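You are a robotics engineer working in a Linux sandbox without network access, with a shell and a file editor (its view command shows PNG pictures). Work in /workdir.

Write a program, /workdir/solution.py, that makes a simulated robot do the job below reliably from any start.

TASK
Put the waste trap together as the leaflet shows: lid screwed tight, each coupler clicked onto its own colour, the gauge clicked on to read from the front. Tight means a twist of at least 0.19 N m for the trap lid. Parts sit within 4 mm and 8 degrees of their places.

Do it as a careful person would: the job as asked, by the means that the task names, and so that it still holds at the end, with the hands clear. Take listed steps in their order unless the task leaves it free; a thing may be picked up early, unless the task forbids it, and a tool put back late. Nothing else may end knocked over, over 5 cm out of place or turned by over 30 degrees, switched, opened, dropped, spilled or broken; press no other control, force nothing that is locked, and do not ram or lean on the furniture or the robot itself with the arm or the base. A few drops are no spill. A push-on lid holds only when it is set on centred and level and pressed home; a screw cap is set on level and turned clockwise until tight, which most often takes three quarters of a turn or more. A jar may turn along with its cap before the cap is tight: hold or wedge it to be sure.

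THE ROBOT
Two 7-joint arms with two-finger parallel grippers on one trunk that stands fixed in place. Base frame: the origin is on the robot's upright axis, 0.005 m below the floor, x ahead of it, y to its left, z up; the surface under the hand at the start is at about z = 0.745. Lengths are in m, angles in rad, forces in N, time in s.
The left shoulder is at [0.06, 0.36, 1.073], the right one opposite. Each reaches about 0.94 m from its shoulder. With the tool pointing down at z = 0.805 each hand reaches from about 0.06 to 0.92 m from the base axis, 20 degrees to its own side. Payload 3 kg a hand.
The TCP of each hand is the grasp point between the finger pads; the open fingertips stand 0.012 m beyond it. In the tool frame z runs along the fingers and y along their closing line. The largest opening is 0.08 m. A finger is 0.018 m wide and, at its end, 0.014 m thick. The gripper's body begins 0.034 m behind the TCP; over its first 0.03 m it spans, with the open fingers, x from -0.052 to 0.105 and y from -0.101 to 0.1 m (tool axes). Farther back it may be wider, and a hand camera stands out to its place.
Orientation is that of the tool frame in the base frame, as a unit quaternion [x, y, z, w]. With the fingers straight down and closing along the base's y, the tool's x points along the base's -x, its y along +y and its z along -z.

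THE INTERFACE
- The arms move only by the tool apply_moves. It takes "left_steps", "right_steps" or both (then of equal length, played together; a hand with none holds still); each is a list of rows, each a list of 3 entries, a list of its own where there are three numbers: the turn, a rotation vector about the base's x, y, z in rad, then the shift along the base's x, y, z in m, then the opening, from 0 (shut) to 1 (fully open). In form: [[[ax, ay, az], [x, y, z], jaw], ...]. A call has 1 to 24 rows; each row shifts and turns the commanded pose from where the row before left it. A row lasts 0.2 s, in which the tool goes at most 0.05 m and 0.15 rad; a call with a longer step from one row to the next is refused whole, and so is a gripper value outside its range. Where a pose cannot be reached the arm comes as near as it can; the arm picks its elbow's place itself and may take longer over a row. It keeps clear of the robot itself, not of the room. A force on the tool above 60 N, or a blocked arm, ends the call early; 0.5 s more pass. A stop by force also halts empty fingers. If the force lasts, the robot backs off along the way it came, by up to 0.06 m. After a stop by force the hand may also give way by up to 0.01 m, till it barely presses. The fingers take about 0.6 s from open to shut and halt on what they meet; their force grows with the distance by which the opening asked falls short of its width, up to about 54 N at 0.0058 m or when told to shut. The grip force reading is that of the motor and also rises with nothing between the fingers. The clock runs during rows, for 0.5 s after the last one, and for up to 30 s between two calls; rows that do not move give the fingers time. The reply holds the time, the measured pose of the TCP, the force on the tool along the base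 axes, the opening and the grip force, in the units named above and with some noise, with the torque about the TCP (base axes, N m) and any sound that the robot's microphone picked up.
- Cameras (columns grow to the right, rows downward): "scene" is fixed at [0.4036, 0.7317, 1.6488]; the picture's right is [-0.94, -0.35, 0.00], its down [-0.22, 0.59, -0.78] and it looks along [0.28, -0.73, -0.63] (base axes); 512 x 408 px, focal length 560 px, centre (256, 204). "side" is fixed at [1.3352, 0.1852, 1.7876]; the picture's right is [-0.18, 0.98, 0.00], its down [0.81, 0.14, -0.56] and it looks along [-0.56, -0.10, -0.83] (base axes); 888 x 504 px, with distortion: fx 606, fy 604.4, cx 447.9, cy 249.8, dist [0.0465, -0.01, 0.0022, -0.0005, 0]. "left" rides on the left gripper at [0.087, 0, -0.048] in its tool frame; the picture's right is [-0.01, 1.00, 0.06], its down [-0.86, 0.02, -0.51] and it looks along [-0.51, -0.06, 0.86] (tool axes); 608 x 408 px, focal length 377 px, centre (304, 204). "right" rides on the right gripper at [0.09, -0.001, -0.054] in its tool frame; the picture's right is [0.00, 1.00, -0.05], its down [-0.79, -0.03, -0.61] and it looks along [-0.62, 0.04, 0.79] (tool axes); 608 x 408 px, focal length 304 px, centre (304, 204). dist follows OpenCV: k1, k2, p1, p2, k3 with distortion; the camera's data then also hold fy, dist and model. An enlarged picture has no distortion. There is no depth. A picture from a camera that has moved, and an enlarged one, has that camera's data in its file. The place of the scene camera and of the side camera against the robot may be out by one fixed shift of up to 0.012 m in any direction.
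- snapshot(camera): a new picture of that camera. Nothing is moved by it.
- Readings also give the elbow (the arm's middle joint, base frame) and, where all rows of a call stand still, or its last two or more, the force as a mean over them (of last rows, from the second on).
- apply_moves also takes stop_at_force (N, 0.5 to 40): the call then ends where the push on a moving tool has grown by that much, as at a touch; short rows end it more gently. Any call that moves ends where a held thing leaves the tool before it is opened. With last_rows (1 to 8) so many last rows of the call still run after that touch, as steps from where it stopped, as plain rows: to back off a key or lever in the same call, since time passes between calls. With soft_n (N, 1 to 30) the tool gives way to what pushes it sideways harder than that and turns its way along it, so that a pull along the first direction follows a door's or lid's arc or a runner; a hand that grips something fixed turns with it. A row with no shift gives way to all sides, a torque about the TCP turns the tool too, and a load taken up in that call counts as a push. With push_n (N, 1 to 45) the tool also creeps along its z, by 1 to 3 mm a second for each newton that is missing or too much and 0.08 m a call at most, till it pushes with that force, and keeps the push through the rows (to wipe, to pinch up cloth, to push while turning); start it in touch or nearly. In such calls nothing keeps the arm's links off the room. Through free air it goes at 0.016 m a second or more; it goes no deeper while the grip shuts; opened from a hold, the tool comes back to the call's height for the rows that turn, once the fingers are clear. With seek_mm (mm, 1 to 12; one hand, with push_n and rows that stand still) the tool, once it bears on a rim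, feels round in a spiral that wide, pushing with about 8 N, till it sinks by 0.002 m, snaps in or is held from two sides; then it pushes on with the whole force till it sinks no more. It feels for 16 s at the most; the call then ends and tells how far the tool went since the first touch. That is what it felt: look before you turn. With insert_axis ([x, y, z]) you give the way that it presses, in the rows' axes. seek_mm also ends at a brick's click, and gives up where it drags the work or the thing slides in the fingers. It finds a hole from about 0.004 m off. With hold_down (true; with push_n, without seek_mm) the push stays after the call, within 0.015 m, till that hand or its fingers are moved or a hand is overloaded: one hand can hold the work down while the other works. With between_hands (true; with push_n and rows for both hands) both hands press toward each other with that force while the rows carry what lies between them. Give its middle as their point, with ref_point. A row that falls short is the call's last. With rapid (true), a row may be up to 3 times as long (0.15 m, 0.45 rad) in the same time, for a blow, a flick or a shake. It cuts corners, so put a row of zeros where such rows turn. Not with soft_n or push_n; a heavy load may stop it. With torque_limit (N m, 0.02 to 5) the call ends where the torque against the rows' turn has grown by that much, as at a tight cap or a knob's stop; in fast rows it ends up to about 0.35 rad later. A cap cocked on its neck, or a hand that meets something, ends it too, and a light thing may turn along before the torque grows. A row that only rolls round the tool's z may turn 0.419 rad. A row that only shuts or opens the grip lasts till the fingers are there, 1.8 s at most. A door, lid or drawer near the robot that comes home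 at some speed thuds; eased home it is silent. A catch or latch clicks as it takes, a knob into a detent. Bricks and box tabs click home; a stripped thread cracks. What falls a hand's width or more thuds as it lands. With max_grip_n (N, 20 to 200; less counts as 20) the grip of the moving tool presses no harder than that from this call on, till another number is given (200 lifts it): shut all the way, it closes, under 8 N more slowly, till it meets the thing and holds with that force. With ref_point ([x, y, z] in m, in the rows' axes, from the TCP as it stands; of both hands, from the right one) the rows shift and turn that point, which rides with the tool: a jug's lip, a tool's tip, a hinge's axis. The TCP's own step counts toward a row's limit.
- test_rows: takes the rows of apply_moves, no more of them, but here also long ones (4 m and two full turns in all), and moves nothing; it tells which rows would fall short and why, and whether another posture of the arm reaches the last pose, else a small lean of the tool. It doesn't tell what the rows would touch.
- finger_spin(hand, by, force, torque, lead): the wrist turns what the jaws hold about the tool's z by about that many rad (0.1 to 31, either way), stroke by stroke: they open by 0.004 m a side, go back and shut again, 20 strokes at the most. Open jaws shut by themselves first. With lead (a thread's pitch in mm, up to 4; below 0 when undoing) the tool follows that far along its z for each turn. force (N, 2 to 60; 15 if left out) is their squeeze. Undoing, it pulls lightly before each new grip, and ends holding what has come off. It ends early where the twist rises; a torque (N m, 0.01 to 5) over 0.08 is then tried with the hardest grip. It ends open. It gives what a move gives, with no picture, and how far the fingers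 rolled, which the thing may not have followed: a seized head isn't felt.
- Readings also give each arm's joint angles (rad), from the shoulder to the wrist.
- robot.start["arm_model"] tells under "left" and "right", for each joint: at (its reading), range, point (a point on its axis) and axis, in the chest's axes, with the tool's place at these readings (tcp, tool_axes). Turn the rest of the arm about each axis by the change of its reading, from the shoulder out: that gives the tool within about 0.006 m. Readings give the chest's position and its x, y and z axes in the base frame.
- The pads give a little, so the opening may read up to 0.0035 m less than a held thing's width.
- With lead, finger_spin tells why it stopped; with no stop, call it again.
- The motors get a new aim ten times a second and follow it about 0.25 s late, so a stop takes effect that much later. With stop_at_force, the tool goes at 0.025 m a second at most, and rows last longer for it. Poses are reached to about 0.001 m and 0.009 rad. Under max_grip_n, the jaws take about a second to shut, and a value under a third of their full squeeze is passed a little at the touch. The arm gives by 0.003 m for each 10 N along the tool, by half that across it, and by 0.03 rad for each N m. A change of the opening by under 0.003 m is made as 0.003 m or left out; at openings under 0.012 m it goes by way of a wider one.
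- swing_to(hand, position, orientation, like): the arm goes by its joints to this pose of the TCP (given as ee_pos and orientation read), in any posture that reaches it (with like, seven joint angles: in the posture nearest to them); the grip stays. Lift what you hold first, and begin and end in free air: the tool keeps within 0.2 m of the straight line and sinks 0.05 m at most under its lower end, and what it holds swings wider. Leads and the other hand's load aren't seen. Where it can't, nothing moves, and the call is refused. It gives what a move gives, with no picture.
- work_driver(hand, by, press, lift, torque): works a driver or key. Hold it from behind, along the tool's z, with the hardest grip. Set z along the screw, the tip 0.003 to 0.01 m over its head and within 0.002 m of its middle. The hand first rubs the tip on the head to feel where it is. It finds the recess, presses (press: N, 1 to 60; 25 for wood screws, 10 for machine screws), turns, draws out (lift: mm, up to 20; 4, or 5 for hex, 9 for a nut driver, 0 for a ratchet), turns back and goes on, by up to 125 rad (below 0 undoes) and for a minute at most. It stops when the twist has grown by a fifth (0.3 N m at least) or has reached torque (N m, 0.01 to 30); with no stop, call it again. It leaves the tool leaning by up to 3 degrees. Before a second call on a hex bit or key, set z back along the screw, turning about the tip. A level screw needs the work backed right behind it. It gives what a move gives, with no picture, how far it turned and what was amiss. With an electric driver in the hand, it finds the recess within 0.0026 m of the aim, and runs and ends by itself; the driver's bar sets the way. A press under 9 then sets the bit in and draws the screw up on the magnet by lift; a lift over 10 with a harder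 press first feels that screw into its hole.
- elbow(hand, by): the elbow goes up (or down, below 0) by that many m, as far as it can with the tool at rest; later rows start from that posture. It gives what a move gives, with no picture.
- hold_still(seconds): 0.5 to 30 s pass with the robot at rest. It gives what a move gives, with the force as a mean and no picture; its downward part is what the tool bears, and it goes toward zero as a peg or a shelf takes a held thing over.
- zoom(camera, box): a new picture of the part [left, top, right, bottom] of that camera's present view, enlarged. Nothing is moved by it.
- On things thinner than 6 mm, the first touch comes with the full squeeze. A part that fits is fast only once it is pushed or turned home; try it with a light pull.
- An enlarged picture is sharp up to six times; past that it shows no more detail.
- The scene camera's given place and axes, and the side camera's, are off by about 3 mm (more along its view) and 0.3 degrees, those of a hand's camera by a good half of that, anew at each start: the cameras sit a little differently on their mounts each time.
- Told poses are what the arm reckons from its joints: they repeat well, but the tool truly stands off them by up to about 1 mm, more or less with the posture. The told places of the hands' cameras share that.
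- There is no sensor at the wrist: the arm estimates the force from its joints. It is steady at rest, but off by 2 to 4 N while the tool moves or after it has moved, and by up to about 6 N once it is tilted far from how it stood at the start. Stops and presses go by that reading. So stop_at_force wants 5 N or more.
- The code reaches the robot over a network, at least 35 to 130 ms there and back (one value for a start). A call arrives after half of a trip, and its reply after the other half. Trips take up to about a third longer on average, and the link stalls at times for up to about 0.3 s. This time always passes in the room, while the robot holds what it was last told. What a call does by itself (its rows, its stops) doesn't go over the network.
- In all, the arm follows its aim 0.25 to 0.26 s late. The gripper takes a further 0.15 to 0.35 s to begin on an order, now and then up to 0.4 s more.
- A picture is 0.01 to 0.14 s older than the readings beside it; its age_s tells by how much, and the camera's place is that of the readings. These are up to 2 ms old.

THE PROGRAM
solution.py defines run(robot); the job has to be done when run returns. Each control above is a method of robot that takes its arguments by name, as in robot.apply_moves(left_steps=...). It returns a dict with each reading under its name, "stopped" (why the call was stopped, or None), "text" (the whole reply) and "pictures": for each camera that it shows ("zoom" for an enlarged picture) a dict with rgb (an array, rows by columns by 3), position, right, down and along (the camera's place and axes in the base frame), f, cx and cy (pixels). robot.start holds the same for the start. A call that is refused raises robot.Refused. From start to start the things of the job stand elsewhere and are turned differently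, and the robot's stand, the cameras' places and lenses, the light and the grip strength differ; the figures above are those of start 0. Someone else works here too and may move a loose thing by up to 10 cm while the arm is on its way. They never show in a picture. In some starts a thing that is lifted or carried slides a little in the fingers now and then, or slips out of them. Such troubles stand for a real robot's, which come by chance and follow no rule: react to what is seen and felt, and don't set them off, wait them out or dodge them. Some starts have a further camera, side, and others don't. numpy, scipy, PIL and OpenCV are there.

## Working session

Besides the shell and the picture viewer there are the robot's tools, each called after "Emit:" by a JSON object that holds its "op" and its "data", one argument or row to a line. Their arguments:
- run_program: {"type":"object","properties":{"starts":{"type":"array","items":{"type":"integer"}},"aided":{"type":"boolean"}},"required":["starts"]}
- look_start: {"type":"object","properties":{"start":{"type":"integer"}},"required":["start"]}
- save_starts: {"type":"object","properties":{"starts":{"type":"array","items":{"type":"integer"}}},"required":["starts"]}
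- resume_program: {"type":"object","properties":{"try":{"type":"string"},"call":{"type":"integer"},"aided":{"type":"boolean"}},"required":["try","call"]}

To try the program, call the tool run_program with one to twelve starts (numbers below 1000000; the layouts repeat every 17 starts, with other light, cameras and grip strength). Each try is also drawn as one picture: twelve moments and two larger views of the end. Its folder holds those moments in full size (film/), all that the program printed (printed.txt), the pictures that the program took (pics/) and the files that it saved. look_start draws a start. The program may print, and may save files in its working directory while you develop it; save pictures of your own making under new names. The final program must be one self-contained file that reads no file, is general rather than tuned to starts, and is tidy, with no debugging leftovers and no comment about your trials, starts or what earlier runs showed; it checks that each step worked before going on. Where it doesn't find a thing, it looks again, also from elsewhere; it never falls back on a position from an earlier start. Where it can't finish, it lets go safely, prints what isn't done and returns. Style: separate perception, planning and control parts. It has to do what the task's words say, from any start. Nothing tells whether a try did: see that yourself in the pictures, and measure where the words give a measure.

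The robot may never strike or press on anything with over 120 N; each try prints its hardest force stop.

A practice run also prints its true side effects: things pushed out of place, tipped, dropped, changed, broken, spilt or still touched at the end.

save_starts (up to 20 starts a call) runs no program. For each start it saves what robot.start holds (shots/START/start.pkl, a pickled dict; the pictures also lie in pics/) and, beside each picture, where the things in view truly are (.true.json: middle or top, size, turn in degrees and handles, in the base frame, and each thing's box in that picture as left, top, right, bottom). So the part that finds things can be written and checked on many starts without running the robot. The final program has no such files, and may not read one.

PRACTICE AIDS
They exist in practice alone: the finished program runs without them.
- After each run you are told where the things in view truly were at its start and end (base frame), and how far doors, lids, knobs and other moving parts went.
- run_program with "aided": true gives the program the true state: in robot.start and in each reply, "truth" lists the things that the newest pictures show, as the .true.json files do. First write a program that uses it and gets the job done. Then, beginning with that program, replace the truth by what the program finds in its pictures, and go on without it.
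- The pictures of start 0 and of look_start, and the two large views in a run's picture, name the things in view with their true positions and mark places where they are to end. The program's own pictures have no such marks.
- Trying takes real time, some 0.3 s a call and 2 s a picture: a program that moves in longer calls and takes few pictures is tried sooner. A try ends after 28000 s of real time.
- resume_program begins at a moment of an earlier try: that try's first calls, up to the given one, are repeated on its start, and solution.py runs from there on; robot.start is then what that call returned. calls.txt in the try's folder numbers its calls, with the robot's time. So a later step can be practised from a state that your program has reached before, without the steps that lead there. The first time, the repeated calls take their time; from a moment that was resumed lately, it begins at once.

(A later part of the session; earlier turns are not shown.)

```bash
cd /workdir; cat dev/p1_geometry.py dev/p2_models.py dev/p2b_dims.py
```

```text
"""Puts the waste trap together as its leaflet shows.

The parts of this file: geometry, part models, perception, planning, control and the job.
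"""
import itertools
import re
from collections import Counter
from contextlib import contextmanager, suppress
from dataclasses import dataclass, field, replace
from functools import cached_property

import cv2
import numpy as np
from scipy.spatial import cKDTree
from scipy.spatial.transform import Rotation

# ======================================================================================
# Geometry: poses are 4 x 4 matrices, lengths are in m
# ======================================================================================

MM = 1e-3
UP = np.array([0.0, 0.0, 1.0])
TOOL_DOWN = np.diag([-1.0, 1.0, -1.0])


class Trouble(Exception):
    """A step did not work."""


class Hopeless(Trouble):
    """A step did not work, and trying again will not help."""


def turn(rotvec):
    return Rotation.from_rotvec(rotvec).as_matrix()


def rotvec_of(matrix):
    return Rotation.from_matrix(matrix).as_rotvec()


def pose_of(rotation, position):
    pose = np.eye(4)
    pose[:3, :3], pose[:3, 3] = rotation, position
    return pose


def standing(position, yaw=0.0):
    return pose_of(turn(UP * yaw), position)


def spun(pose, angle):
    """The pose turned about its own z axis."""
    return pose @ standing(np.zeros(3), angle)


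def shifted(pose, by):
    return pose_of(pose[:3, :3], pose[:3, 3] + by)


def turned_about(pose, rotvec, pivot):
    rotation = turn(rotvec)
    return pose_of(rotation @ pose[:3, :3], pivot + rotation @ (pose[:3, 3] - pivot))


def inverse(pose):
    return pose_of(pose[:3, :3].T, -pose[:3, :3].T @ pose[:3, 3])


def apply(pose, points):
    return np.asarray(points) @ pose[:3, :3].T + pose[:3, 3]


def unit(vectors):
    return vectors / np.maximum(np.linalg.norm(vectors, axis=-1, keepdims=True), 1e-12)


def wrap(angle):
    return (angle + np.pi) % (2 * np.pi) - np.pi


def heading(vector):
    return np.arctan2(vector[1], vector[0])


def yaw_of(pose):
    return heading(pose[:3, 0])


def lean_of(pose):
    return np.arccos(np.clip(pose[2, 2], -1, 1))


def tool_rotation(yaw, tilt=0.0):
    """Fingers down, turned by yaw; a positive tilt swings the fingertips away from the camera."""
    return turn(UP * yaw) @ turn([0, -tilt, 0]) @ TOOL_DOWN


# ======================================================================================
# Part models: nominal sizes in mm, z up from the foot; the kit's scale is measured
# ======================================================================================


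def segment(start, end, spacing):
    """Points along a line, with their tangents, as rows of six numbers."""
    start, end = np.array(start, float), np.array(end, float)
    count = max(2, int(np.linalg.norm(end - start) / spacing))
    share = (np.arange(count)[:, None] + 0.5) / count
    return np.hstack([start + share * (end - start), np.tile(unit(end - start), (count, 1))])


def slab(origin, ray, low, high):
    """The stretch of each ray that lies between two planes."""
    ray = np.where(np.abs(ray) < 1e-9, 1e-9, ray)
    first, second = (low - origin) / ray, (high - origin) / ray
    return np.minimum(first, second), np.maximum(first, second)


@dataclass
class Drum:
    """An upright cylinder. Its edges that show: b bottom rim, t top rim, s sides."""
    radius: float
    bottom: float
    top: float
    edges: str = "bts"
    x: float = 0.0
    top_colour: str = ""
    side_colour: str = ""
    opaque: bool = True

    def rim(self, z, spacing, share=1.0):
        angle = np.linspace(0, 2 * np.pi, max(10, int(6.3 * self.radius * share / spacing)), False)
        cos, sin, zero = np.cos(angle), np.sin(angle), np.zeros_like(angle)
        radius = self.radius * share
        return np.stack([self.x + radius * cos, radius * sin, zero + z, -sin, cos, zero], 1)

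    def sides(self, eye, spacing):
        toward = eye[:2] - [self.x, 0]
        half = np.arccos(min(1.0, self.radius / max(np.linalg.norm(toward), 1e-6)))
        feet = [(self.x + self.radius * np.cos(angle), self.radius * np.sin(angle))
                for angle in heading(toward) + np.array([-half, half])]
        spacing = spacing / max(0.2, np.linalg.norm(toward) / np.linalg.norm(eye))
        return [segment((*foot, self.bottom), (*foot, self.top), spacing) for foot in feet]

    def crossing(self, points, rays, skin):
        flat, along = points[:, :2] - [self.x, 0], rays[:, :2]
        a = np.maximum((along ** 2).sum(1), 1e-9)
        b = (flat * along).sum(1)
        square = b * b - a * ((flat ** 2).sum(1) - (self.radius - skin) ** 2)
        root = np.sqrt(np.maximum(square, 0))
        return (-b - root) / a, (-b + root) / a


@dataclass
class Block:
    """An upright box, with the same marks as a drum."""
    half_x: float
    half_y: float
    bottom: float
    top: float
    edges: str = "bt"
    x: float = 0.0
    y: float = 0.0
    top_colour: str = ""
    side_colour: str = ""
    opaque: bool = True

    def rim(self, z, spacing, share=1.0):
        corners = [(self.x + i * share * self.half_x, self.y + j * share * self.half_y, z)
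                   for i, j in ((1, 1), (-1, 1), (-1, -1), (1, -1))]
        return np.vstack([segment(corners[i - 1], corners[i], spacing) for i in range(4)])

    def crossing(self, points, rays, skin):
        half_x, half_y = self.half_x - skin, self.half_y - skin
        in_x = slab(points[:, 0] - self.x, rays[:, 0], -half_x, half_x)
        in_y = slab(points[:, 1] - self.y, rays[:, 1], -half_y, half_y)
        return np.maximum(in_x[0], in_y[0]), np.minimum(in_x[1], in_y[1])

    @property
    def bounds(self):
        return np.array([[self.x - self.half_x, self.y - self.half_y, self.bottom],
                         [self.x + self.half_x, self.y + self.half_y, self.top]]) * MM


class Shape:
    """A rigid thing made of drums and blocks. Its methods take and give metres."""
    SKIN = 0.12

    def __init__(self, solids, spacing=3.0, headings=1):
        self.solids, self.spacing, self.headings = solids, spacing, headings
        self.height = max(solid.top for solid in solids) * MM
        self.middle = np.array([solids[0].x * MM, 0, (solids[0].bottom * MM + self.height) / 2])

    @cached_property
    def rims(self):
        return np.vstack([
            solid.rim(z, self.spacing) for solid in self.solids
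            for key, z in (("b", solid.bottom), ("t", solid.top)) if key in solid.edges])

    @cached_property
    def patches(self):
        """Points on the coloured faces, and the index of each one's colour."""
        found = [(np.empty((0, 6)), COLOURS[0])]
        for solid in self.solids:
            if solid.top_colour:
                found += [(solid.rim(solid.top, 2 * self.spacing, share), solid.top_colour)
                          for share in (0.5, 0.8)]
            if solid.side_colour:
                found += [(solid.rim(z, 2 * self.spacing), solid.side_colour)
                          for z in np.linspace(solid.bottom, solid.top, 4)[1:3]]
        points = np.vstack([rim[:, :3] for rim, _ in found]) * MM
        return points, np.hstack([np.full(len(rim), COLOURS.index(name)) for rim, name in found])

    @cached_property
    def cloud(self):
        """Points all over the surface, for clearances."""
        rims = []
        for solid in self.solids:
            levels = np.linspace(solid.bottom, solid.top, 2 + int((solid.top - solid.bottom) / 12))
            rims += [solid.rim(z, 6.0) for z in levels]
            rims += [solid.rim(solid.top, 9.0, share) for share in (0.3, 0.65)]
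        points = np.vstack(rims)[:, :3]
        return points[np.unique(np.round(points / 3.5), axis=0, return_index=True)[1]] * MM

    @cached_property
    def radius(self):
        return np.linalg.norm((self.cloud - self.middle)[:, :2], axis=1).max()

    def outline(self, eye):
        """The edge points that an eye at this place sees, and their tangents."""
        sides = [line for solid in self.solids if "s" in solid.edges
                 for line in solid.sides(eye / MM, self.spacing)]
        edges = np.vstack([self.rims] + sides)
        edges = edges[~self.hides(edges[:, :3] * MM, eye)]
        return edges[:, :3] * MM, edges[:, 3:]

    def hides(self, points, eye, glass=False):
        rays, points = (eye - points) / MM, points / MM
        hidden = np.zeros(len(points), bool)
        for solid in self.solids:
            if solid.opaque or glass:
                enter, leave = solid.crossing(points, rays, self.SKIN)
                low, high = slab(points[:, 2], rays[:, 2], solid.bottom + self.SKIN,
                                 solid.top - self.SKIN)
                hidden |= np.maximum(np.maximum(enter, low), 0) < np.minimum(np.minimum(leave, high), 1)
        return hidden


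class Sphere(Shape):
    def __init__(self, radius, colour):
        rise = radius * np.array([0.3, 0.6, 0.85, 0.98])
        super().__init__([Drum(np.sqrt(radius ** 2 - z ** 2), radius - z, radius + z,
                               side_colour=colour) for z in rise], spacing=4.0)
        self.radius, self.height, self.middle = radius * MM, 2 * radius * MM, UP * radius * MM

    def outline(self, eye):
        toward = eye - self.middle
        sine, axis = self.radius / np.linalg.norm(toward), unit(toward)
        angles = np.linspace(0, 2 * np.pi, 60, False)
        outward = turn(angles[:, None] * axis) @ unit(np.cross(axis, [1.0, 0.3, 0.0]))
        points = self.middle + self.radius * (sine * axis + np.sqrt(1 - sine ** 2) * outward)
        return points, np.cross(axis, outward)


class Imprint(Shape):
    """A shape whose edges are those that one picture showed of it."""

    def __init__(self, shape, points, tangents):
        super().__init__(shape.solids, shape.spacing)
        self.points, self.tangents = points, tangents

    def outline(self, eye):
        return self.points, self.tangents


COLOURS = ("teal", "red", "orange", "warm", "yellow", "dark", "pale")
POCKET_X, POCKET_FLOOR, HOLDER_TOP = -29.9, 11.8, 26.0
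POST_X, POST_TOP = 52.0, 60.0
LID_TOP, PORT_X = 27.0, 16.0
JAR_RADIUS, DIAL_TOP = 27.6, 31.0


def stem(x, z):
    return [Drum(3.9, z - 1, z + 6.5, "s", x=x), Drum(2.8, z, z + 9.0, "t", x=x)]


def post(x):
    return [Drum(11.8, HOLDER_TOP, POST_TOP - 0.7, x=x),
            Drum(11.2, HOLDER_TOP, POST_TOP, "t", x=x, top_colour="pale"), *stem(x, POST_TOP)]


GLASS = [Drum(JAR_RADIUS, 14.0, 80.0, "s", opaque=False), Drum(25.2, 80.0, 100.0, "t", opaque=False),
         Drum(23.1, 80.0, 100.0, "t", opaque=False)]
SHAPES = {
    "holder": Shape([
        Block(84.4, 54.4, 1.0, HOLDER_TOP - 1.5, top_colour="pale"),
        Block(28.85, 28.85, 20.0, HOLDER_TOP, "t", x=POCKET_X, opaque=False),
        *post(POST_X)], spacing=4.0, headings=24),
    "jar": Shape([Block(27.5, 27.5, 0.5, 13.7, top_colour="teal", side_colour="teal"), *GLASS],
                 spacing=4.0, headings=7),
    "jar in pocket": Shape([Block(27.5, 27.5, 0.5, 13.7, "t"), *GLASS], spacing=4.0, headings=7),
    "ball": Sphere(15.8, "orange"),
    "ball behind glass": Sphere(15.8, "warm"),
    "basket": Shape([
        Drum(21.4, 0.7, 40.0, "bs"),
        Drum(24.95, 40.0, 50.0),
        Drum(18.85, 45.0, 50.0, "t", top_colour="dark")]),
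    "filter": Shape([
        Drum(16.6, 0.7, 3.0, "b"),
        Drum(16.5, 3.0, 42.0, "s"),
        Drum(16.7, 42.0, 43.7, "bt"),
        Drum(15.6, 43.0, 45.0, "t", top_colour="yellow")], spacing=2.5),
    "filter top": Shape([Drum(15.6, 43.0, 45.0, "t", top_colour="yellow")], spacing=1.5),
    "lid": Shape([
        Drum(29.4, 0.0, LID_TOP - 1.1, side_colour="teal"),
        Drum(26.8, 0.0, 20.0, "b"),
        Drum(28.4, 20.0, LID_TOP, "t", top_colour="teal"),
        Drum(10.5, 20.0, LID_TOP + 0.15, "t", x=-PORT_X, top_colour="red"),
        Drum(10.5, 20.0, LID_TOP + 0.15, "t", x=PORT_X, top_colour="pale"),
        *stem(-PORT_X, LID_TOP), *stem(PORT_X, LID_TOP)], headings=12),
    **{f"{name} coupler": Shape([
        Drum(7.95, 0.4, 17.6, side_colour=colour),
        Drum(7.2, 17.0, 18.7, "t", top_colour=colour),
        Drum(3.5, 18.7, 28.0, ""),
        Drum(2.8, 28.0, 31.0, "t", top_colour=colour)], spacing=1.5)
       for name, colour in (("red", "red"), ("white", "pale"))},
    "gauge": Shape([
        Drum(10.7, 0.5, 14.0, "bs"),
        Drum(21.45, 15.2, 29.2, side_colour="dark"),
        Drum(19.15, 28.0, DIAL_TOP, "t", top_colour="pale")], spacing=2.5),
}


@dataclass
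class Part:
    """One step of the leaflet. Lengths are nominal, in mm."""
    name: str
    base: str               # what it goes onto
    seat: tuple             # x and z of its foot there
    entry: float            # how far it slides in or on
    girth: float            # its width where it is gripped
    tips: float             # how far above its foot the fingertips end
    squeeze: float = 200.0  # the grip's limit, in N
    short: float = 0.0      # the last stretch to its seat, over which it falls, is screwed or clicks
    play: float = 5.5       # how far beside its seat it may seem to stand
    keyed: bool = False     # whether it has to face as its base does
    fastening: str = ""     # "screw" or "click"
    catches: float = 0.3    # how readily pads that stand square to its wall catch on it
    crown: tuple = ()       # girth and tips for pressing on it from above
    looks: str = ""         # the shape that it shows when in place, if not its own


LEAFLET = [
    Part("jar", "holder", (POCKET_X, POCKET_FLOOR), entry=14.2, girth=55, tips=70, keyed=True,
         looks="jar in pocket"),
    Part("ball", "jar", (0, 14.0), entry=86, girth=31.6, tips=6.5, squeeze=25, short=84, play=13,
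         catches=0, looks="ball behind glass"),
    Part("basket", "jar", (0, 60.0), entry=40, girth=50, tips=37.5, squeeze=35, short=8),
    Part("filter", "basket", (0, 4.0), entry=46, girth=33.3, tips=32, squeeze=25, short=18.5,
         looks="filter top"),
    Part("lid", "jar", (0, 88.2), entry=21.8, girth=58.8, tips=6, short=5.4, catches=3,
         fastening="screw"),
    Part("red coupler", "lid", (-PORT_X, LID_TOP), entry=9, girth=16, tips=4.5, short=1,
         fastening="click", crown=(7, 20)),
    Part("white coupler", "lid", (PORT_X, LID_TOP), entry=9, girth=16, tips=4.5, short=1,
         fastening="click", crown=(7, 20)),
    Part("gauge", "holder", (POST_X, POST_TOP), entry=9, girth=43, tips=15, short=1, keyed=True,
         fastening="click", crown=(0, 33)),
]
TOPPLED_LEANS = np.radians([20, 54, 72, 88, 106, 163, 180])
```

```bash
cd /workdir; cat dev/p3_perception.py dev/p4_survey.py
```

```text
def finger_blocks(width):
    """The two fingers in the tool frame, at this opening."""
    half = width / MM / 2
    return [block for side in (-1, 1) for block in (
        Block(9.5, 7.5, -10.0, 11.0, y=side * (half + 7.5)),
        Block(11.0, 10.0, -36.0, -10.0, y=side * (half + 17.0)))]


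@dataclass
class Body:
    """A shape at a pose, with the kit's scale."""
    shape: Shape
    pose: np.ndarray
    scale: float = 1.0

    def world(self, points):
        return apply(self.pose, np.asarray(points) * self.scale)

    def local(self, points):
        return apply(inverse(self.pose), points) / self.scale

    def at(self, pose):
        return Body(self.shape, pose, self.scale)

    def resting(self, spot, lean, yaw):
        """The body with its middle over the spot and its lowest point level with it."""
        body = self.at(pose_of(turn(UP * yaw) @ turn([0, lean, 0]), np.zeros(3)))
        return body.at(shifted(body.pose, spot - [*body.middle[:2], min(0.0, body.cloud[:, 2].min())]))

    def hides(self, points, eye):
        return self.shape.hides(self.local(points), self.local(eye))

    def covers(self, points):
        """Which points lie in or under the body."""
        return self.shape.hides(self.local(points), self.local(points + UP), glass=True)

    @property
    def middle(self):
        return self.world(self.shape.middle)

    @property
    def cloud(self):
        return self.world(self.shape.cloud)


# ======================================================================================
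# Perception: part models are fitted to the edges and colours in hand camera pictures
# ======================================================================================


@dataclass
class Mount:
    """How a hand camera truly sits against its told pose."""
    error: np.ndarray = field(default_factory=lambda: np.eye(4))
    calibrated: bool = False


class View:
    """A picture with its camera, and the edge and colour maps that fits are scored on."""
    BINS = 12

    def __init__(self, picture, mount, blockers=()):
        self.rgb = np.ascontiguousarray(picture["rgb"], np.uint8)
        axes = np.column_stack([picture[key] for key in ("right", "down", "along")])
        self.told = pose_of(Rotation.from_matrix(axes).as_matrix(), picture["position"])
        self.focal, self.centre = picture["f"], np.array([picture["cx"], picture["cy"]]) - 0.5
        self.size = np.array(self.rgb.shape[1::-1])
        self.mount, self.blockers = mount, list(blockers)

    @property
    def pose(self):
        return self.told @ self.mount.error

    @property
    def eye(self):
        return self.pose[:3, 3]

    def project(self, points):
        seen = apply(inverse(self.pose), points)
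        return self.centre + self.focal * seen[..., :2] / np.maximum(seen[..., 2:], 1e-3)

    def contains(self, pixels, border=3):
        return ((pixels > border) & (pixels < self.size - 1 - border)).all(-1)

    def shows(self, points):
        shown = self.contains(self.project(points))
        for blocker in self.blockers:
            shown &= ~blocker.hides(points, self.eye)
        return shown

    def pixel_size(self, point):
        return max(apply(inverse(self.pose), point)[2], 1e-3) / self.focal

    def sample(self, maps, layers, pixels):
        column = np.clip(pixels[..., 0] + 0.5, 0, self.size[0] - 1).astype(np.intp)
        row = np.clip(pixels[..., 1] + 0.5, 0, self.size[1] - 1).astype(np.intp)
        return maps[layers, row, column]

    @cached_property
    def edges(self):
        """Edge pixels (column, row) and the direction across each."""
        smooth = cv2.GaussianBlur(np.sqrt(self.rgb.astype(np.float32) + 12) * 24, (0, 0), 1.1)
        slopes = [cv2.Sobel(smooth, cv2.CV_32F, *order) for order in ((1, 0), (0, 1))]
        strongest = np.hypot(*slopes).argmax(2)[..., None]
        dx, dy = (np.take_along_axis(slope, strongest, 2)[..., 0] for slope in slopes)
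        steep = np.hypot(dx, dy)
        low = max(13.0, 2.6 * np.percentile(steep, 35))
        found = cv2.Canny((8 * dx).astype(np.int16), (8 * dy).astype(np.int16),
                          8 * low, 13 * low, L2gradient=True) > 0
        no_halo = steep > 0.27 * cv2.dilate(steep, cv2.getStructuringElement(cv2.MORPH_ELLIPSE, (11, 11)))
        no_shadow = np.hypot(*(d - cv2.GaussianBlur(d, (0, 0), 4) for d in (dx, dy))) > 0.33 * steep
        rows, columns = np.nonzero(found & no_halo & no_shadow)
        return np.column_stack([columns, rows]), np.arctan2(dy[rows, columns], dx[rows, columns])

    @cached_property
    def edge_distances(self):
        """For each direction, how far every pixel is from an edge that runs that way."""
        pixels, across = self.edges
        maps = []
        for index in range(self.BINS):
            alike = np.abs(wrap(2 * (across - index * np.pi / self.BINS))) < 0.62
            blank = np.ones(self.rgb.shape[:2], np.uint8)
            blank[pixels[alike, 1], pixels[alike, 0]] = 0
            maps.append(np.minimum(cv2.distanceTransform(blank, cv2.DIST_L2, 3), 999))
        return np.array(maps, np.float16)

    @staticmethod
    def edge_keys(pixels, across):
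        return np.column_stack([pixels, 5 * np.cos(2 * across), 5 * np.sin(2 * across)])

    @cached_property
    def edge_tree(self):
        return cKDTree(np.vstack([self.edge_keys(*self.edges), np.full(4, -999)]))

    @cached_property
    def colours(self):
        smooth = cv2.GaussianBlur(self.rgb, (0, 0), 0.8)
        hsv = cv2.cvtColor(smooth, cv2.COLOR_RGB2HSV)
        hue, rich, value = 2.0 * hsv[..., 0], hsv[..., 1] / 255, hsv[..., 2]
        light, warmth = np.percentile(value, 70), (smooth[..., 0] + 1.0) / (smooth[..., 1] + 1.0)
        masks = {
            "teal": (hue > 150) & (hue < 212) & (rich > 0.32) & (value > 12),
            "red": ((hue > 330) | (hue < 9)) & (rich > 0.36) & (value > 25),
            "orange": ((hue > 352) | (hue < 32)) & (rich > 0.4) & (value > 35),
            "warm": warmth > np.median(warmth) + 0.05,
            "yellow": (hue > 27) & (hue < 75) & (rich > 0.22) & (value > 0.4 * light),
            "dark": value < 0.45 * light,
            "pale": (rich < 0.3) & (value > 0.45 * light),
        }
        return np.array([masks[name] for name in COLOURS])


class Sighting:
    """What one view should show of a body: edge points and coloured points, in the base frame."""

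    def __init__(self, body, view, choose=None):
        self.view, shape, eye = view, body.shape, body.local(view.eye)
        choose = choose or view.shows
        points, tangents = shape.outline(eye)
        shown = choose(body.world(points))
        self.share = shown.sum() / max(1, len(shown))
        self.points, self.tangents = body.world(points[shown]), tangents[shown]
        along = view.project(body.world(points[shown] + tangents[shown] * 1e-4))
        along = unit(along - view.project(self.points))
        self.normals = np.column_stack([-along[:, 1], along[:, 0]])
        self.across = heading(self.normals.T)
        self.bins = np.round(self.across * View.BINS / np.pi).astype(int) % View.BINS
        patches, colours = shape.patches
        shown = ~shape.hides(patches, eye, glass=True) & choose(body.world(patches))
        self.patches, self.colours = body.world(patches[shown]), colours[shown]
        self.pixel = view.pixel_size(body.middle)

    def edge_agreement(self, points, tolerance):
        gaps = self.view.sample(self.view.edge_distances, self.bins, self.view.project(points))
        return np.maximum(0, 1 - gaps.astype(np.float32) / max(2.2, tolerance / self.pixel))

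    def colour_agreement(self, patches):
        return self.view.sample(self.view.colours, self.colours, self.view.project(patches))

    def nearest_edges(self):
        """The picture's edge pixel for each edge point, and how far off it is."""
        tree = self.view.edge_tree
        gaps, index = tree.query(View.edge_keys(self.view.project(self.points), self.across))
        return tree.data[index, :2], gaps


def sightings_of(body, views):
    near = [view for view in views if view.contains(view.project(body.middle), border=-250)]
    return [seen for seen in (Sighting(body, view) for view in near) if seen.share > 0.2]


@dataclass
class Freedom:
    """How far a fit may move a body: shifts and turns in the given frame, then its scale."""
    spread: np.ndarray
    frame: np.ndarray

    @classmethod
    def resting(cls, body, shift, rise, yaw=0.0, lean=0.0, scale=0.0):
        spread = np.array([shift, shift, rise, lean, lean, yaw, scale])
        return cls(spread, standing(body.middle))

    def motions(self, steps):
        """Rotation, growth and shift for each step, given in units of the spread."""
        steps, axes = np.atleast_2d(steps) * self.spread, self.frame[:3, :3]
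        return turn(steps[:, 3:6] @ axes.T), 1 + steps[:, 6], steps[:, :3] @ axes.T

    def carry(self, points, motions):
        rotation, growth, shift = motions
        pivot = self.frame[:3, 3]
        linear = (rotation * growth[:, None, None]).transpose(0, 2, 1)
        return (points - pivot) @ linear + (pivot + shift)[:, None]

    def move(self, body, step):
        motions = self.motions(step)
        origin = self.carry(body.pose[None, :3, 3], motions)[0, 0]
        pose = pose_of(motions[0][0] @ body.pose[:3, :3], origin)
        return Body(body.shape, pose, body.scale * motions[1][0])


@dataclass
class Fit:
    body: Body
    edges: float = 0.0
    colour: float = 0.0

    @property
    def quality(self):
        return self.edges * (0.3 + 0.7 * min(1.0, self.colour / 0.6))

    @property
    def presence(self):
        """The quality of a close look, where many edges make up for a colour cast."""
        return max(self.quality, self.edges - 0.22)


def score_steps(sightings, freedom, steps, tolerance):
    motions = freedom.motions(steps)
    edges = np.hstack([seen.edge_agreement(freedom.carry(seen.points, motions), tolerance)
                       for seen in sightings])
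    colours = np.hstack([seen.colour_agreement(freedom.carry(seen.patches, motions))
                         for seen in sightings])
    return (edges.mean(1) + 0.1) * (0.4 + 0.6 * colours.sum(1) / max(1, colours.shape[1]))


def judge(body, views):
    """The shares of a body's edges and colours that the views bear out."""
    sightings = sightings_of(body, views)
    if not sightings:
        return Fit(body)
    edges = np.hstack([seen.edge_agreement(seen.points, 0.7 * MM) > 0.25 for seen in sightings])
    colours = np.hstack([seen.colour_agreement(seen.patches) for seen in sightings])
    return Fit(body, edges.mean(), colours.mean() if len(colours) else 1.0)


def search(body, views, freedom, count):
    """The best step of a random search that narrows down round by round."""
    sightings, random = sightings_of(body, views), np.random.default_rng(0)
    if not sightings:
        return np.zeros(7)
    free = freedom.spread > 0
    steps = np.vstack([np.zeros(7), random.normal(size=(3 * count, 7)) * free])
    tolerance, jitter = 0.8 * freedom.spread[:3].max(), 0.35
    for _ in range(9):
        scores = score_steps(sightings, freedom, steps, max(tolerance, 0.6 * MM))
        best = steps[np.argsort(0.002 * (steps ** 2).sum(1) - scores)[:count // 16]]
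        base, first, second = best[random.integers(len(best), size=(3, count))]
        noise = jitter * random.normal(size=(count, 7)) * free
        steps = np.vstack([best, base + 0.5 * (first - second) + noise])
        tolerance, jitter = 0.7 * tolerance, 0.68 * jitter
    return best[0]


def align(state, sight, project):
    """Gauss-Newton on the gaps between model edges and picture edges, with a unit prior.

    sight(state) gives the sightings; project(sightings, state, other) gives the pixels of
    their edge points at another state.
    """
    for width in (0.7, 0.5, 0.4, 0.3, 0.3, 0.25):
        sightings = sight(state)
        if not sightings:
            break
        targets, weights = [], []
        for seen in sightings:
            pixels, gaps = seen.nearest_edges()
            trust = 1 / (1 + (gaps / max(2.0, width * MM / seen.pixel)) ** 4)
            targets.append(pixels)
            weights.append(trust * seen.pixel / max(0.7 * MM, 2 * seen.pixel))
        normals = np.vstack([seen.normals for seen in sightings]) * np.hstack(weights)[:, None]
        here = project(sightings, state, state)
        slopes = np.column_stack([
            ((project(sightings, state, state + 0.01 * axis) - here) * normals).sum(1) / 0.01
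            for axis in np.eye(len(state))])
        gaps = ((np.vstack(targets) - here) * normals).sum(1)
        state = state + np.linalg.solve(slopes.T @ slopes + np.eye(len(state)),
                                        slopes.T @ gaps - state)
    return state


def moved_points(seen, old, new):
    return new.world(old.local(seen.points))


def fit(body, views, freedom, count=400):
    """The pose near the body's that the views bear out best."""
    def sight(step):
        return sightings_of(freedom.move(body, step), views)

    def project(sightings, step, other):
        old, new = freedom.move(body, step), freedom.move(body, other)
        return np.vstack([seen.view.project(moved_points(seen, old, new)) for seen in sightings])

    step = align(search(body, views, freedom, count), sight, project)
    return judge(freedom.move(body, step), views)


def calibrate(body, views, mount):
    """Finds the mount's error from views of one standing body from many sides."""
    freedom = Freedom.resting(body, 8 * MM, 8 * MM, yaw=0.2 * (body.shape.headings > 1), scale=0.05)

    def adopt(state):
        mount.error = pose_of(turn(0.003 * state[10:]), 2 * MM * state[7:10])
        return freedom.move(body, state[:7])

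    def sight(state):
        return sightings_of(adopt(state), views)

    def project(sightings, state, other):
        old, new = adopt(state), adopt(other)
        return np.vstack([seen.view.project(moved_points(seen, old, new)) for seen in sightings])

    def middles(state):
        middle = adopt(state).middle
        return np.hstack([view.project(middle) * size for view, size in zip(views, sizes)])

    state = np.zeros(13)
    adopt(state)
    singles = [(view, fit(body, [view], freedom)) for view in views]
    singles = [(view, single.body) for view, single in singles if single.quality > 0.4]
    if len(singles) < 4:
        return Fit(body)
    views = [view for view, _ in singles]
    sizes = [view.pixel_size(body.middle) / (0.25 * MM) for view in views]
    targets = np.hstack([view.project(single.middle) * size
                         for (view, single), size in zip(singles, sizes)])
    for _ in range(3):
        here = middles(state)
        slopes = np.column_stack([(middles(state + 0.01 * axis) - here) / 0.01 for axis in np.eye(13)])
        state += np.linalg.solve(slopes.T @ slopes + np.eye(13), slopes.T @ (targets - here) - state)
    adopt(state)
    state[:7] = search(body, views, freedom, 400)
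    return judge(adopt(align(state, sight, project)), views)



WORK_AREA = ((0.45, 1.0), (-0.75, 0.8))
TILE = 0.1


def thinned(points):
    return np.arange(len(points)) % max(1, len(points) // 40) == 0


def scan(attitudes, view, taken, keep=4):
    """The places where a view looks most like a body that rests in one of the given attitudes."""
    pitch = np.clip(0.12 * attitudes[0].shape.radius, 2 * MM, 6 * MM)
    steps = np.arange(-TILE / 2, TILE / 2, pitch)
    grid = np.array([(x, y, 0) for x in steps for y in steps])
    found, ankle = [], attitudes[0].cloud[:, 2].min() + 8 * MM
    for x, y in itertools.product(*(np.arange(low, high, TILE) for low, high in WORK_AREA)):
        centre, free = np.array([x, y, attitudes[0].middle[2]]), grid
        if not view.contains(view.project(centre), border=-40):
            continue
        for other in taken:
            free = free[~other.covers([x, y, ankle] + free)]
        for attitude in attitudes:
            body = attitude.at(shifted(attitude.pose, centre - attitude.middle))
            seen = Sighting(body, view, thinned)
            colour = seen.colour_agreement(seen.patches + free[:, None]).sum(1)
            colour = (colour + 1) / (len(seen.patches) + 1)
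            if colour.max(initial=0) < 0.2 and lean_of(body.pose) < 0.1:
                break
            shifts, colour = free[colour > 0.35], colour[colour > 0.35]
            edges = seen.edge_agreement(seen.points + shifts[:, None], 1.5 * pitch).mean(1)
            chance = seen.edge_agreement(seen.points + grid[thinned(grid), None], 1.5 * pitch).mean()
            scores = (edges - chance) / (1 - 0.5 * chance) * (0.3 + 0.7 * colour)
            found += [(scores[i], body, shifts[i]) for i in np.argsort(-scores)[:12]]
    best = []
    for _, body, shift in sorted(found, key=lambda entry: -entry[0]):
        body = body.at(shifted(body.pose, shift))
        if all(np.abs(body.cloud - other.cloud).max() > 4 * pitch for other in best):
            best.append(body)
        if len(best) == keep:
            break
    return best


def find(attitudes, views, taken=(), slack=4 * MM, growth=0.0):
    """Looks for a body all over the views, and weighs each likely place in every view."""
    def freedom(body, shift):
        return Freedom.resting(body, shift, 0.0, yaw=0.12 * (len(attitudes) > 1), scale=growth)

    singles = [fit(body, [view], freedom(body, 4 * MM), 160)
               for view in views for body in scan(attitudes, view, taken)]
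    best = Fit(attitudes[0])
    for single in sorted(singles, key=lambda each: -each.quality)[:6]:
        showing = [seen.view for seen in sightings_of(single.body, views) if seen.share > 0.6]
        fits = [fit(single.body, [view], freedom(single.body, slack), 160) for view in showing]
        if fits:
            edges = sum(each.edges for each in fits) / (len(fits) + 0.1)
            agreed = Fit(single.body, edges, np.mean([each.colour for each in fits]))
            best = max(best, agreed, key=lambda each: each.quality)
    return best


PRINT_PIXELS = 2.5
DIAL_STROKES = [(210, 0.0)] + [(210 - 24 * i, 15.5 if i % 2 else 13.7) for i in range(11)]
SCALE_BARS = [(20.8 + 5.5 * i, 1.0 if i % 2 else 8.0) for i in range(5)]


def ink_at(points, view):
    """How much darker than its surroundings the picture is, at each point of a grid."""
    grey = cv2.cvtColor(view.rgb, cv2.COLOR_RGB2GRAY)
    face = cv2.remap(grey, view.project(points).astype(np.float32), None, cv2.INTER_LINEAR)
    shown = view.shows(points.reshape(-1, 3)).reshape(face.shape)
    return cv2.morphologyEx(face, cv2.MORPH_BLACKHAT, np.ones((9, 9))) * shown


def likeness(pattern, inks):
    """How well the best of the inks matches a printed pattern."""
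    pattern = cv2.GaussianBlur(pattern, (0, 0), 0.7)
    return max((cv2.matchTemplate(ink, pattern, cv2.TM_CCOEFF_NORMED).max() for ink in inks), default=0)


def dial_pattern(angle):
    """The needle and the ticks of a dial that is turned by this angle."""
    pattern = np.zeros((93, 93), np.uint8)
    for degrees, inner in DIAL_STROKES:
        way = turn(UP * (angle + np.radians(degrees)))[:2, 0] * PRINT_PIXELS
        ends = [np.round(16 * (46 + radius * way)).astype(int).tolist() for radius in (inner, 17.5)]
        cv2.line(pattern, *ends, 255, 2, cv2.LINE_AA, 4)
    return pattern


def read_dial(gauge, views):
    """The gauge, turned about its axis so that its dial lies as the views show it."""
    x, y = np.meshgrid(*[np.arange(-51, 52) / PRINT_PIXELS] * 2)
    face = gauge.world(np.stack([x, y, np.full(x.shape, DIAL_TOP)], -1) * MM)
    inks = [ink_at(face, view) * (np.hypot(x, y) < 17) for view in views]
    best, angle = max((likeness(dial_pattern(angle), inks), angle)
                      for angle in np.radians(np.arange(0, 360, 0.5)))
    return gauge.at(spun(gauge.pose, angle)) if best > 0.25 else gauge


def read_scale(jar, views):
    """The jar, turned by quarters so that the scale on its wall is where the views show it."""
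    arc, z = np.meshgrid(np.arange(-13, 13, 1 / PRINT_PIXELS), np.arange(14, 50, 1 / PRINT_PIXELS))
    wall = np.stack([JAR_RADIUS * np.sin(arc / JAR_RADIUS), -JAR_RADIUS * np.cos(arc / JAR_RADIUS), z], -1)
    bars = sum((abs(z - level) < 0.8) & (arc > -8) & (arc < end) for level, end in SCALE_BARS)
    pattern = np.uint8(255 * bars[10:-10, 6:-6])
    turns = [jar.at(spun(jar.pose, quarters * np.pi / 2)) for quarters in range(4)]
    scores = [likeness(pattern, [ink_at(each.world(wall * MM), view) for view in views]) for each in turns]
    return turns[np.argmax(scores)] if max(scores) > 0.45 else jar


def read_ports(lid, views):
    """The lid, turned about its axis so that its red and white ports are where the views show them."""
    lid = max((lid.at(spun(lid.pose, angle)) for angle in np.linspace(0, np.pi, 45, False)),
              key=lambda each: judge(each, views).edges)
    rings = [lid.world(Drum(8.0, 0, 0, x=x).rim(LID_TOP, 1.0)[:, :3] * MM) for x in (-PORT_X, PORT_X)]
    lead = 0.0
    for view in views:
        shown = view.shows(rings[0]) & view.shows(rings[1])
        red, white = (view.sample(view.rgb[None], 0, view.project(ring[shown])) + 10.0 for ring in rings)
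        lead += (red[:, 0] / red[:, 1] - white[:, 0] / white[:, 1]).sum()
    return lid if lead >= 0 else lid.at(spun(lid.pose, np.pi))


def refined(body, views, shift=3 * MM, rise=1.5 * MM, lean=0.0):
    """The exact pose of a body that is roughly known."""
    def fitted(guess):
        has_heading = guess.shape.headings > 1 or lean_of(guess.pose) > 0.1
        freedom = Freedom.resting(guess, shift, rise, 0.05 * has_heading, lean, 0.005 * (len(views) > 1))
        return fit(guess, views, freedom, 800 if lean else 400)

    found = fitted(body)
    if lean_of(body.pose) > 0.5:
        return found
    if body.shape is SHAPES["gauge"]:
        found.body = read_dial(found.body, views)
    if body.shape is SHAPES["lid"]:
        found = fitted(body.at(read_ports(found.body, views).pose))
    return found


def flipped(body):
    """The body turned over about the middle of its widest stretch."""
    cloud = body.shape.cloud
    waist = cloud[np.linalg.norm(cloud[:, :2], axis=1) > 0.98 * body.shape.radius, 2].mean()
    return body.at(turned_about(body.pose, np.pi * body.pose[:3, 1], body.world(UP * waist)))


def settled(guess, views):
    """The exact pose of a body that may lean, or be the other way up than guessed."""
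    def better(body, margin):
        other = refined(body, views, rise=3 * MM, lean=0.15)
        return other if other.quality > found.quality + margin else found

    found = refined(guess, views, shift=5 * MM, rise=4 * MM)
    if guess.shape is not SHAPES["holder"] and not isinstance(guess.shape, Sphere):
        found = better(found.body, 0.08)
        if 0.5 * SURE < found.presence and found.quality < 1.5 * SURE:
            found = better(found.body, 0.04)
            found = better(flipped(found.body), 0.15)
    if guess.shape is SHAPES["jar"]:
        found.body = read_scale(found.body, views)
    return found


def pinched(tool, shift, rise, pivot):
    """The freedom of a body between the fingers of a tool at this pose."""
    axes = np.column_stack([np.cross(tool[:3, 1], UP), tool[:3, 1], UP])
    return Freedom(np.array([shift, 0.3 * MM, rise, 0.003, pivot, 0, 0]), pose_of(axes, tool[:3, 3]))


def imprint_of(body, view):
    seen = Sighting(body, view)
    pixels, gaps = seen.nearest_edges()
    across = ((pixels - view.project(seen.points)) * seen.normals).sum(1)
    sizes = np.array([view.pixel_size(point) for point in seen.points])
    points = seen.points + (across * sizes)[:, None] * seen.normals @ view.pose[:3, :2].T
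    clear = gaps * seen.pixel < 1.5 * MM
    return Imprint(body.shape, body.local(points[clear]), seen.tangents[clear])


def is_bare(spot, radius, views):
    """Whether a view shows nothing but an even surface around this spot."""
    ring = spot + radius * turn(np.linspace(0, 2 * np.pi, 24)[:, None] * UP)[:, 0]
    for view in views:
        if view.shows(ring).all():
            patch = np.zeros(view.rgb.shape[:2], np.uint8)
            cv2.fillConvexPoly(patch, view.project(ring).astype(np.int32), 1)
            columns, rows = view.edges[0].T
            if patch[rows, columns].sum() < 0.003 * patch.sum():
                return True
    return False
```

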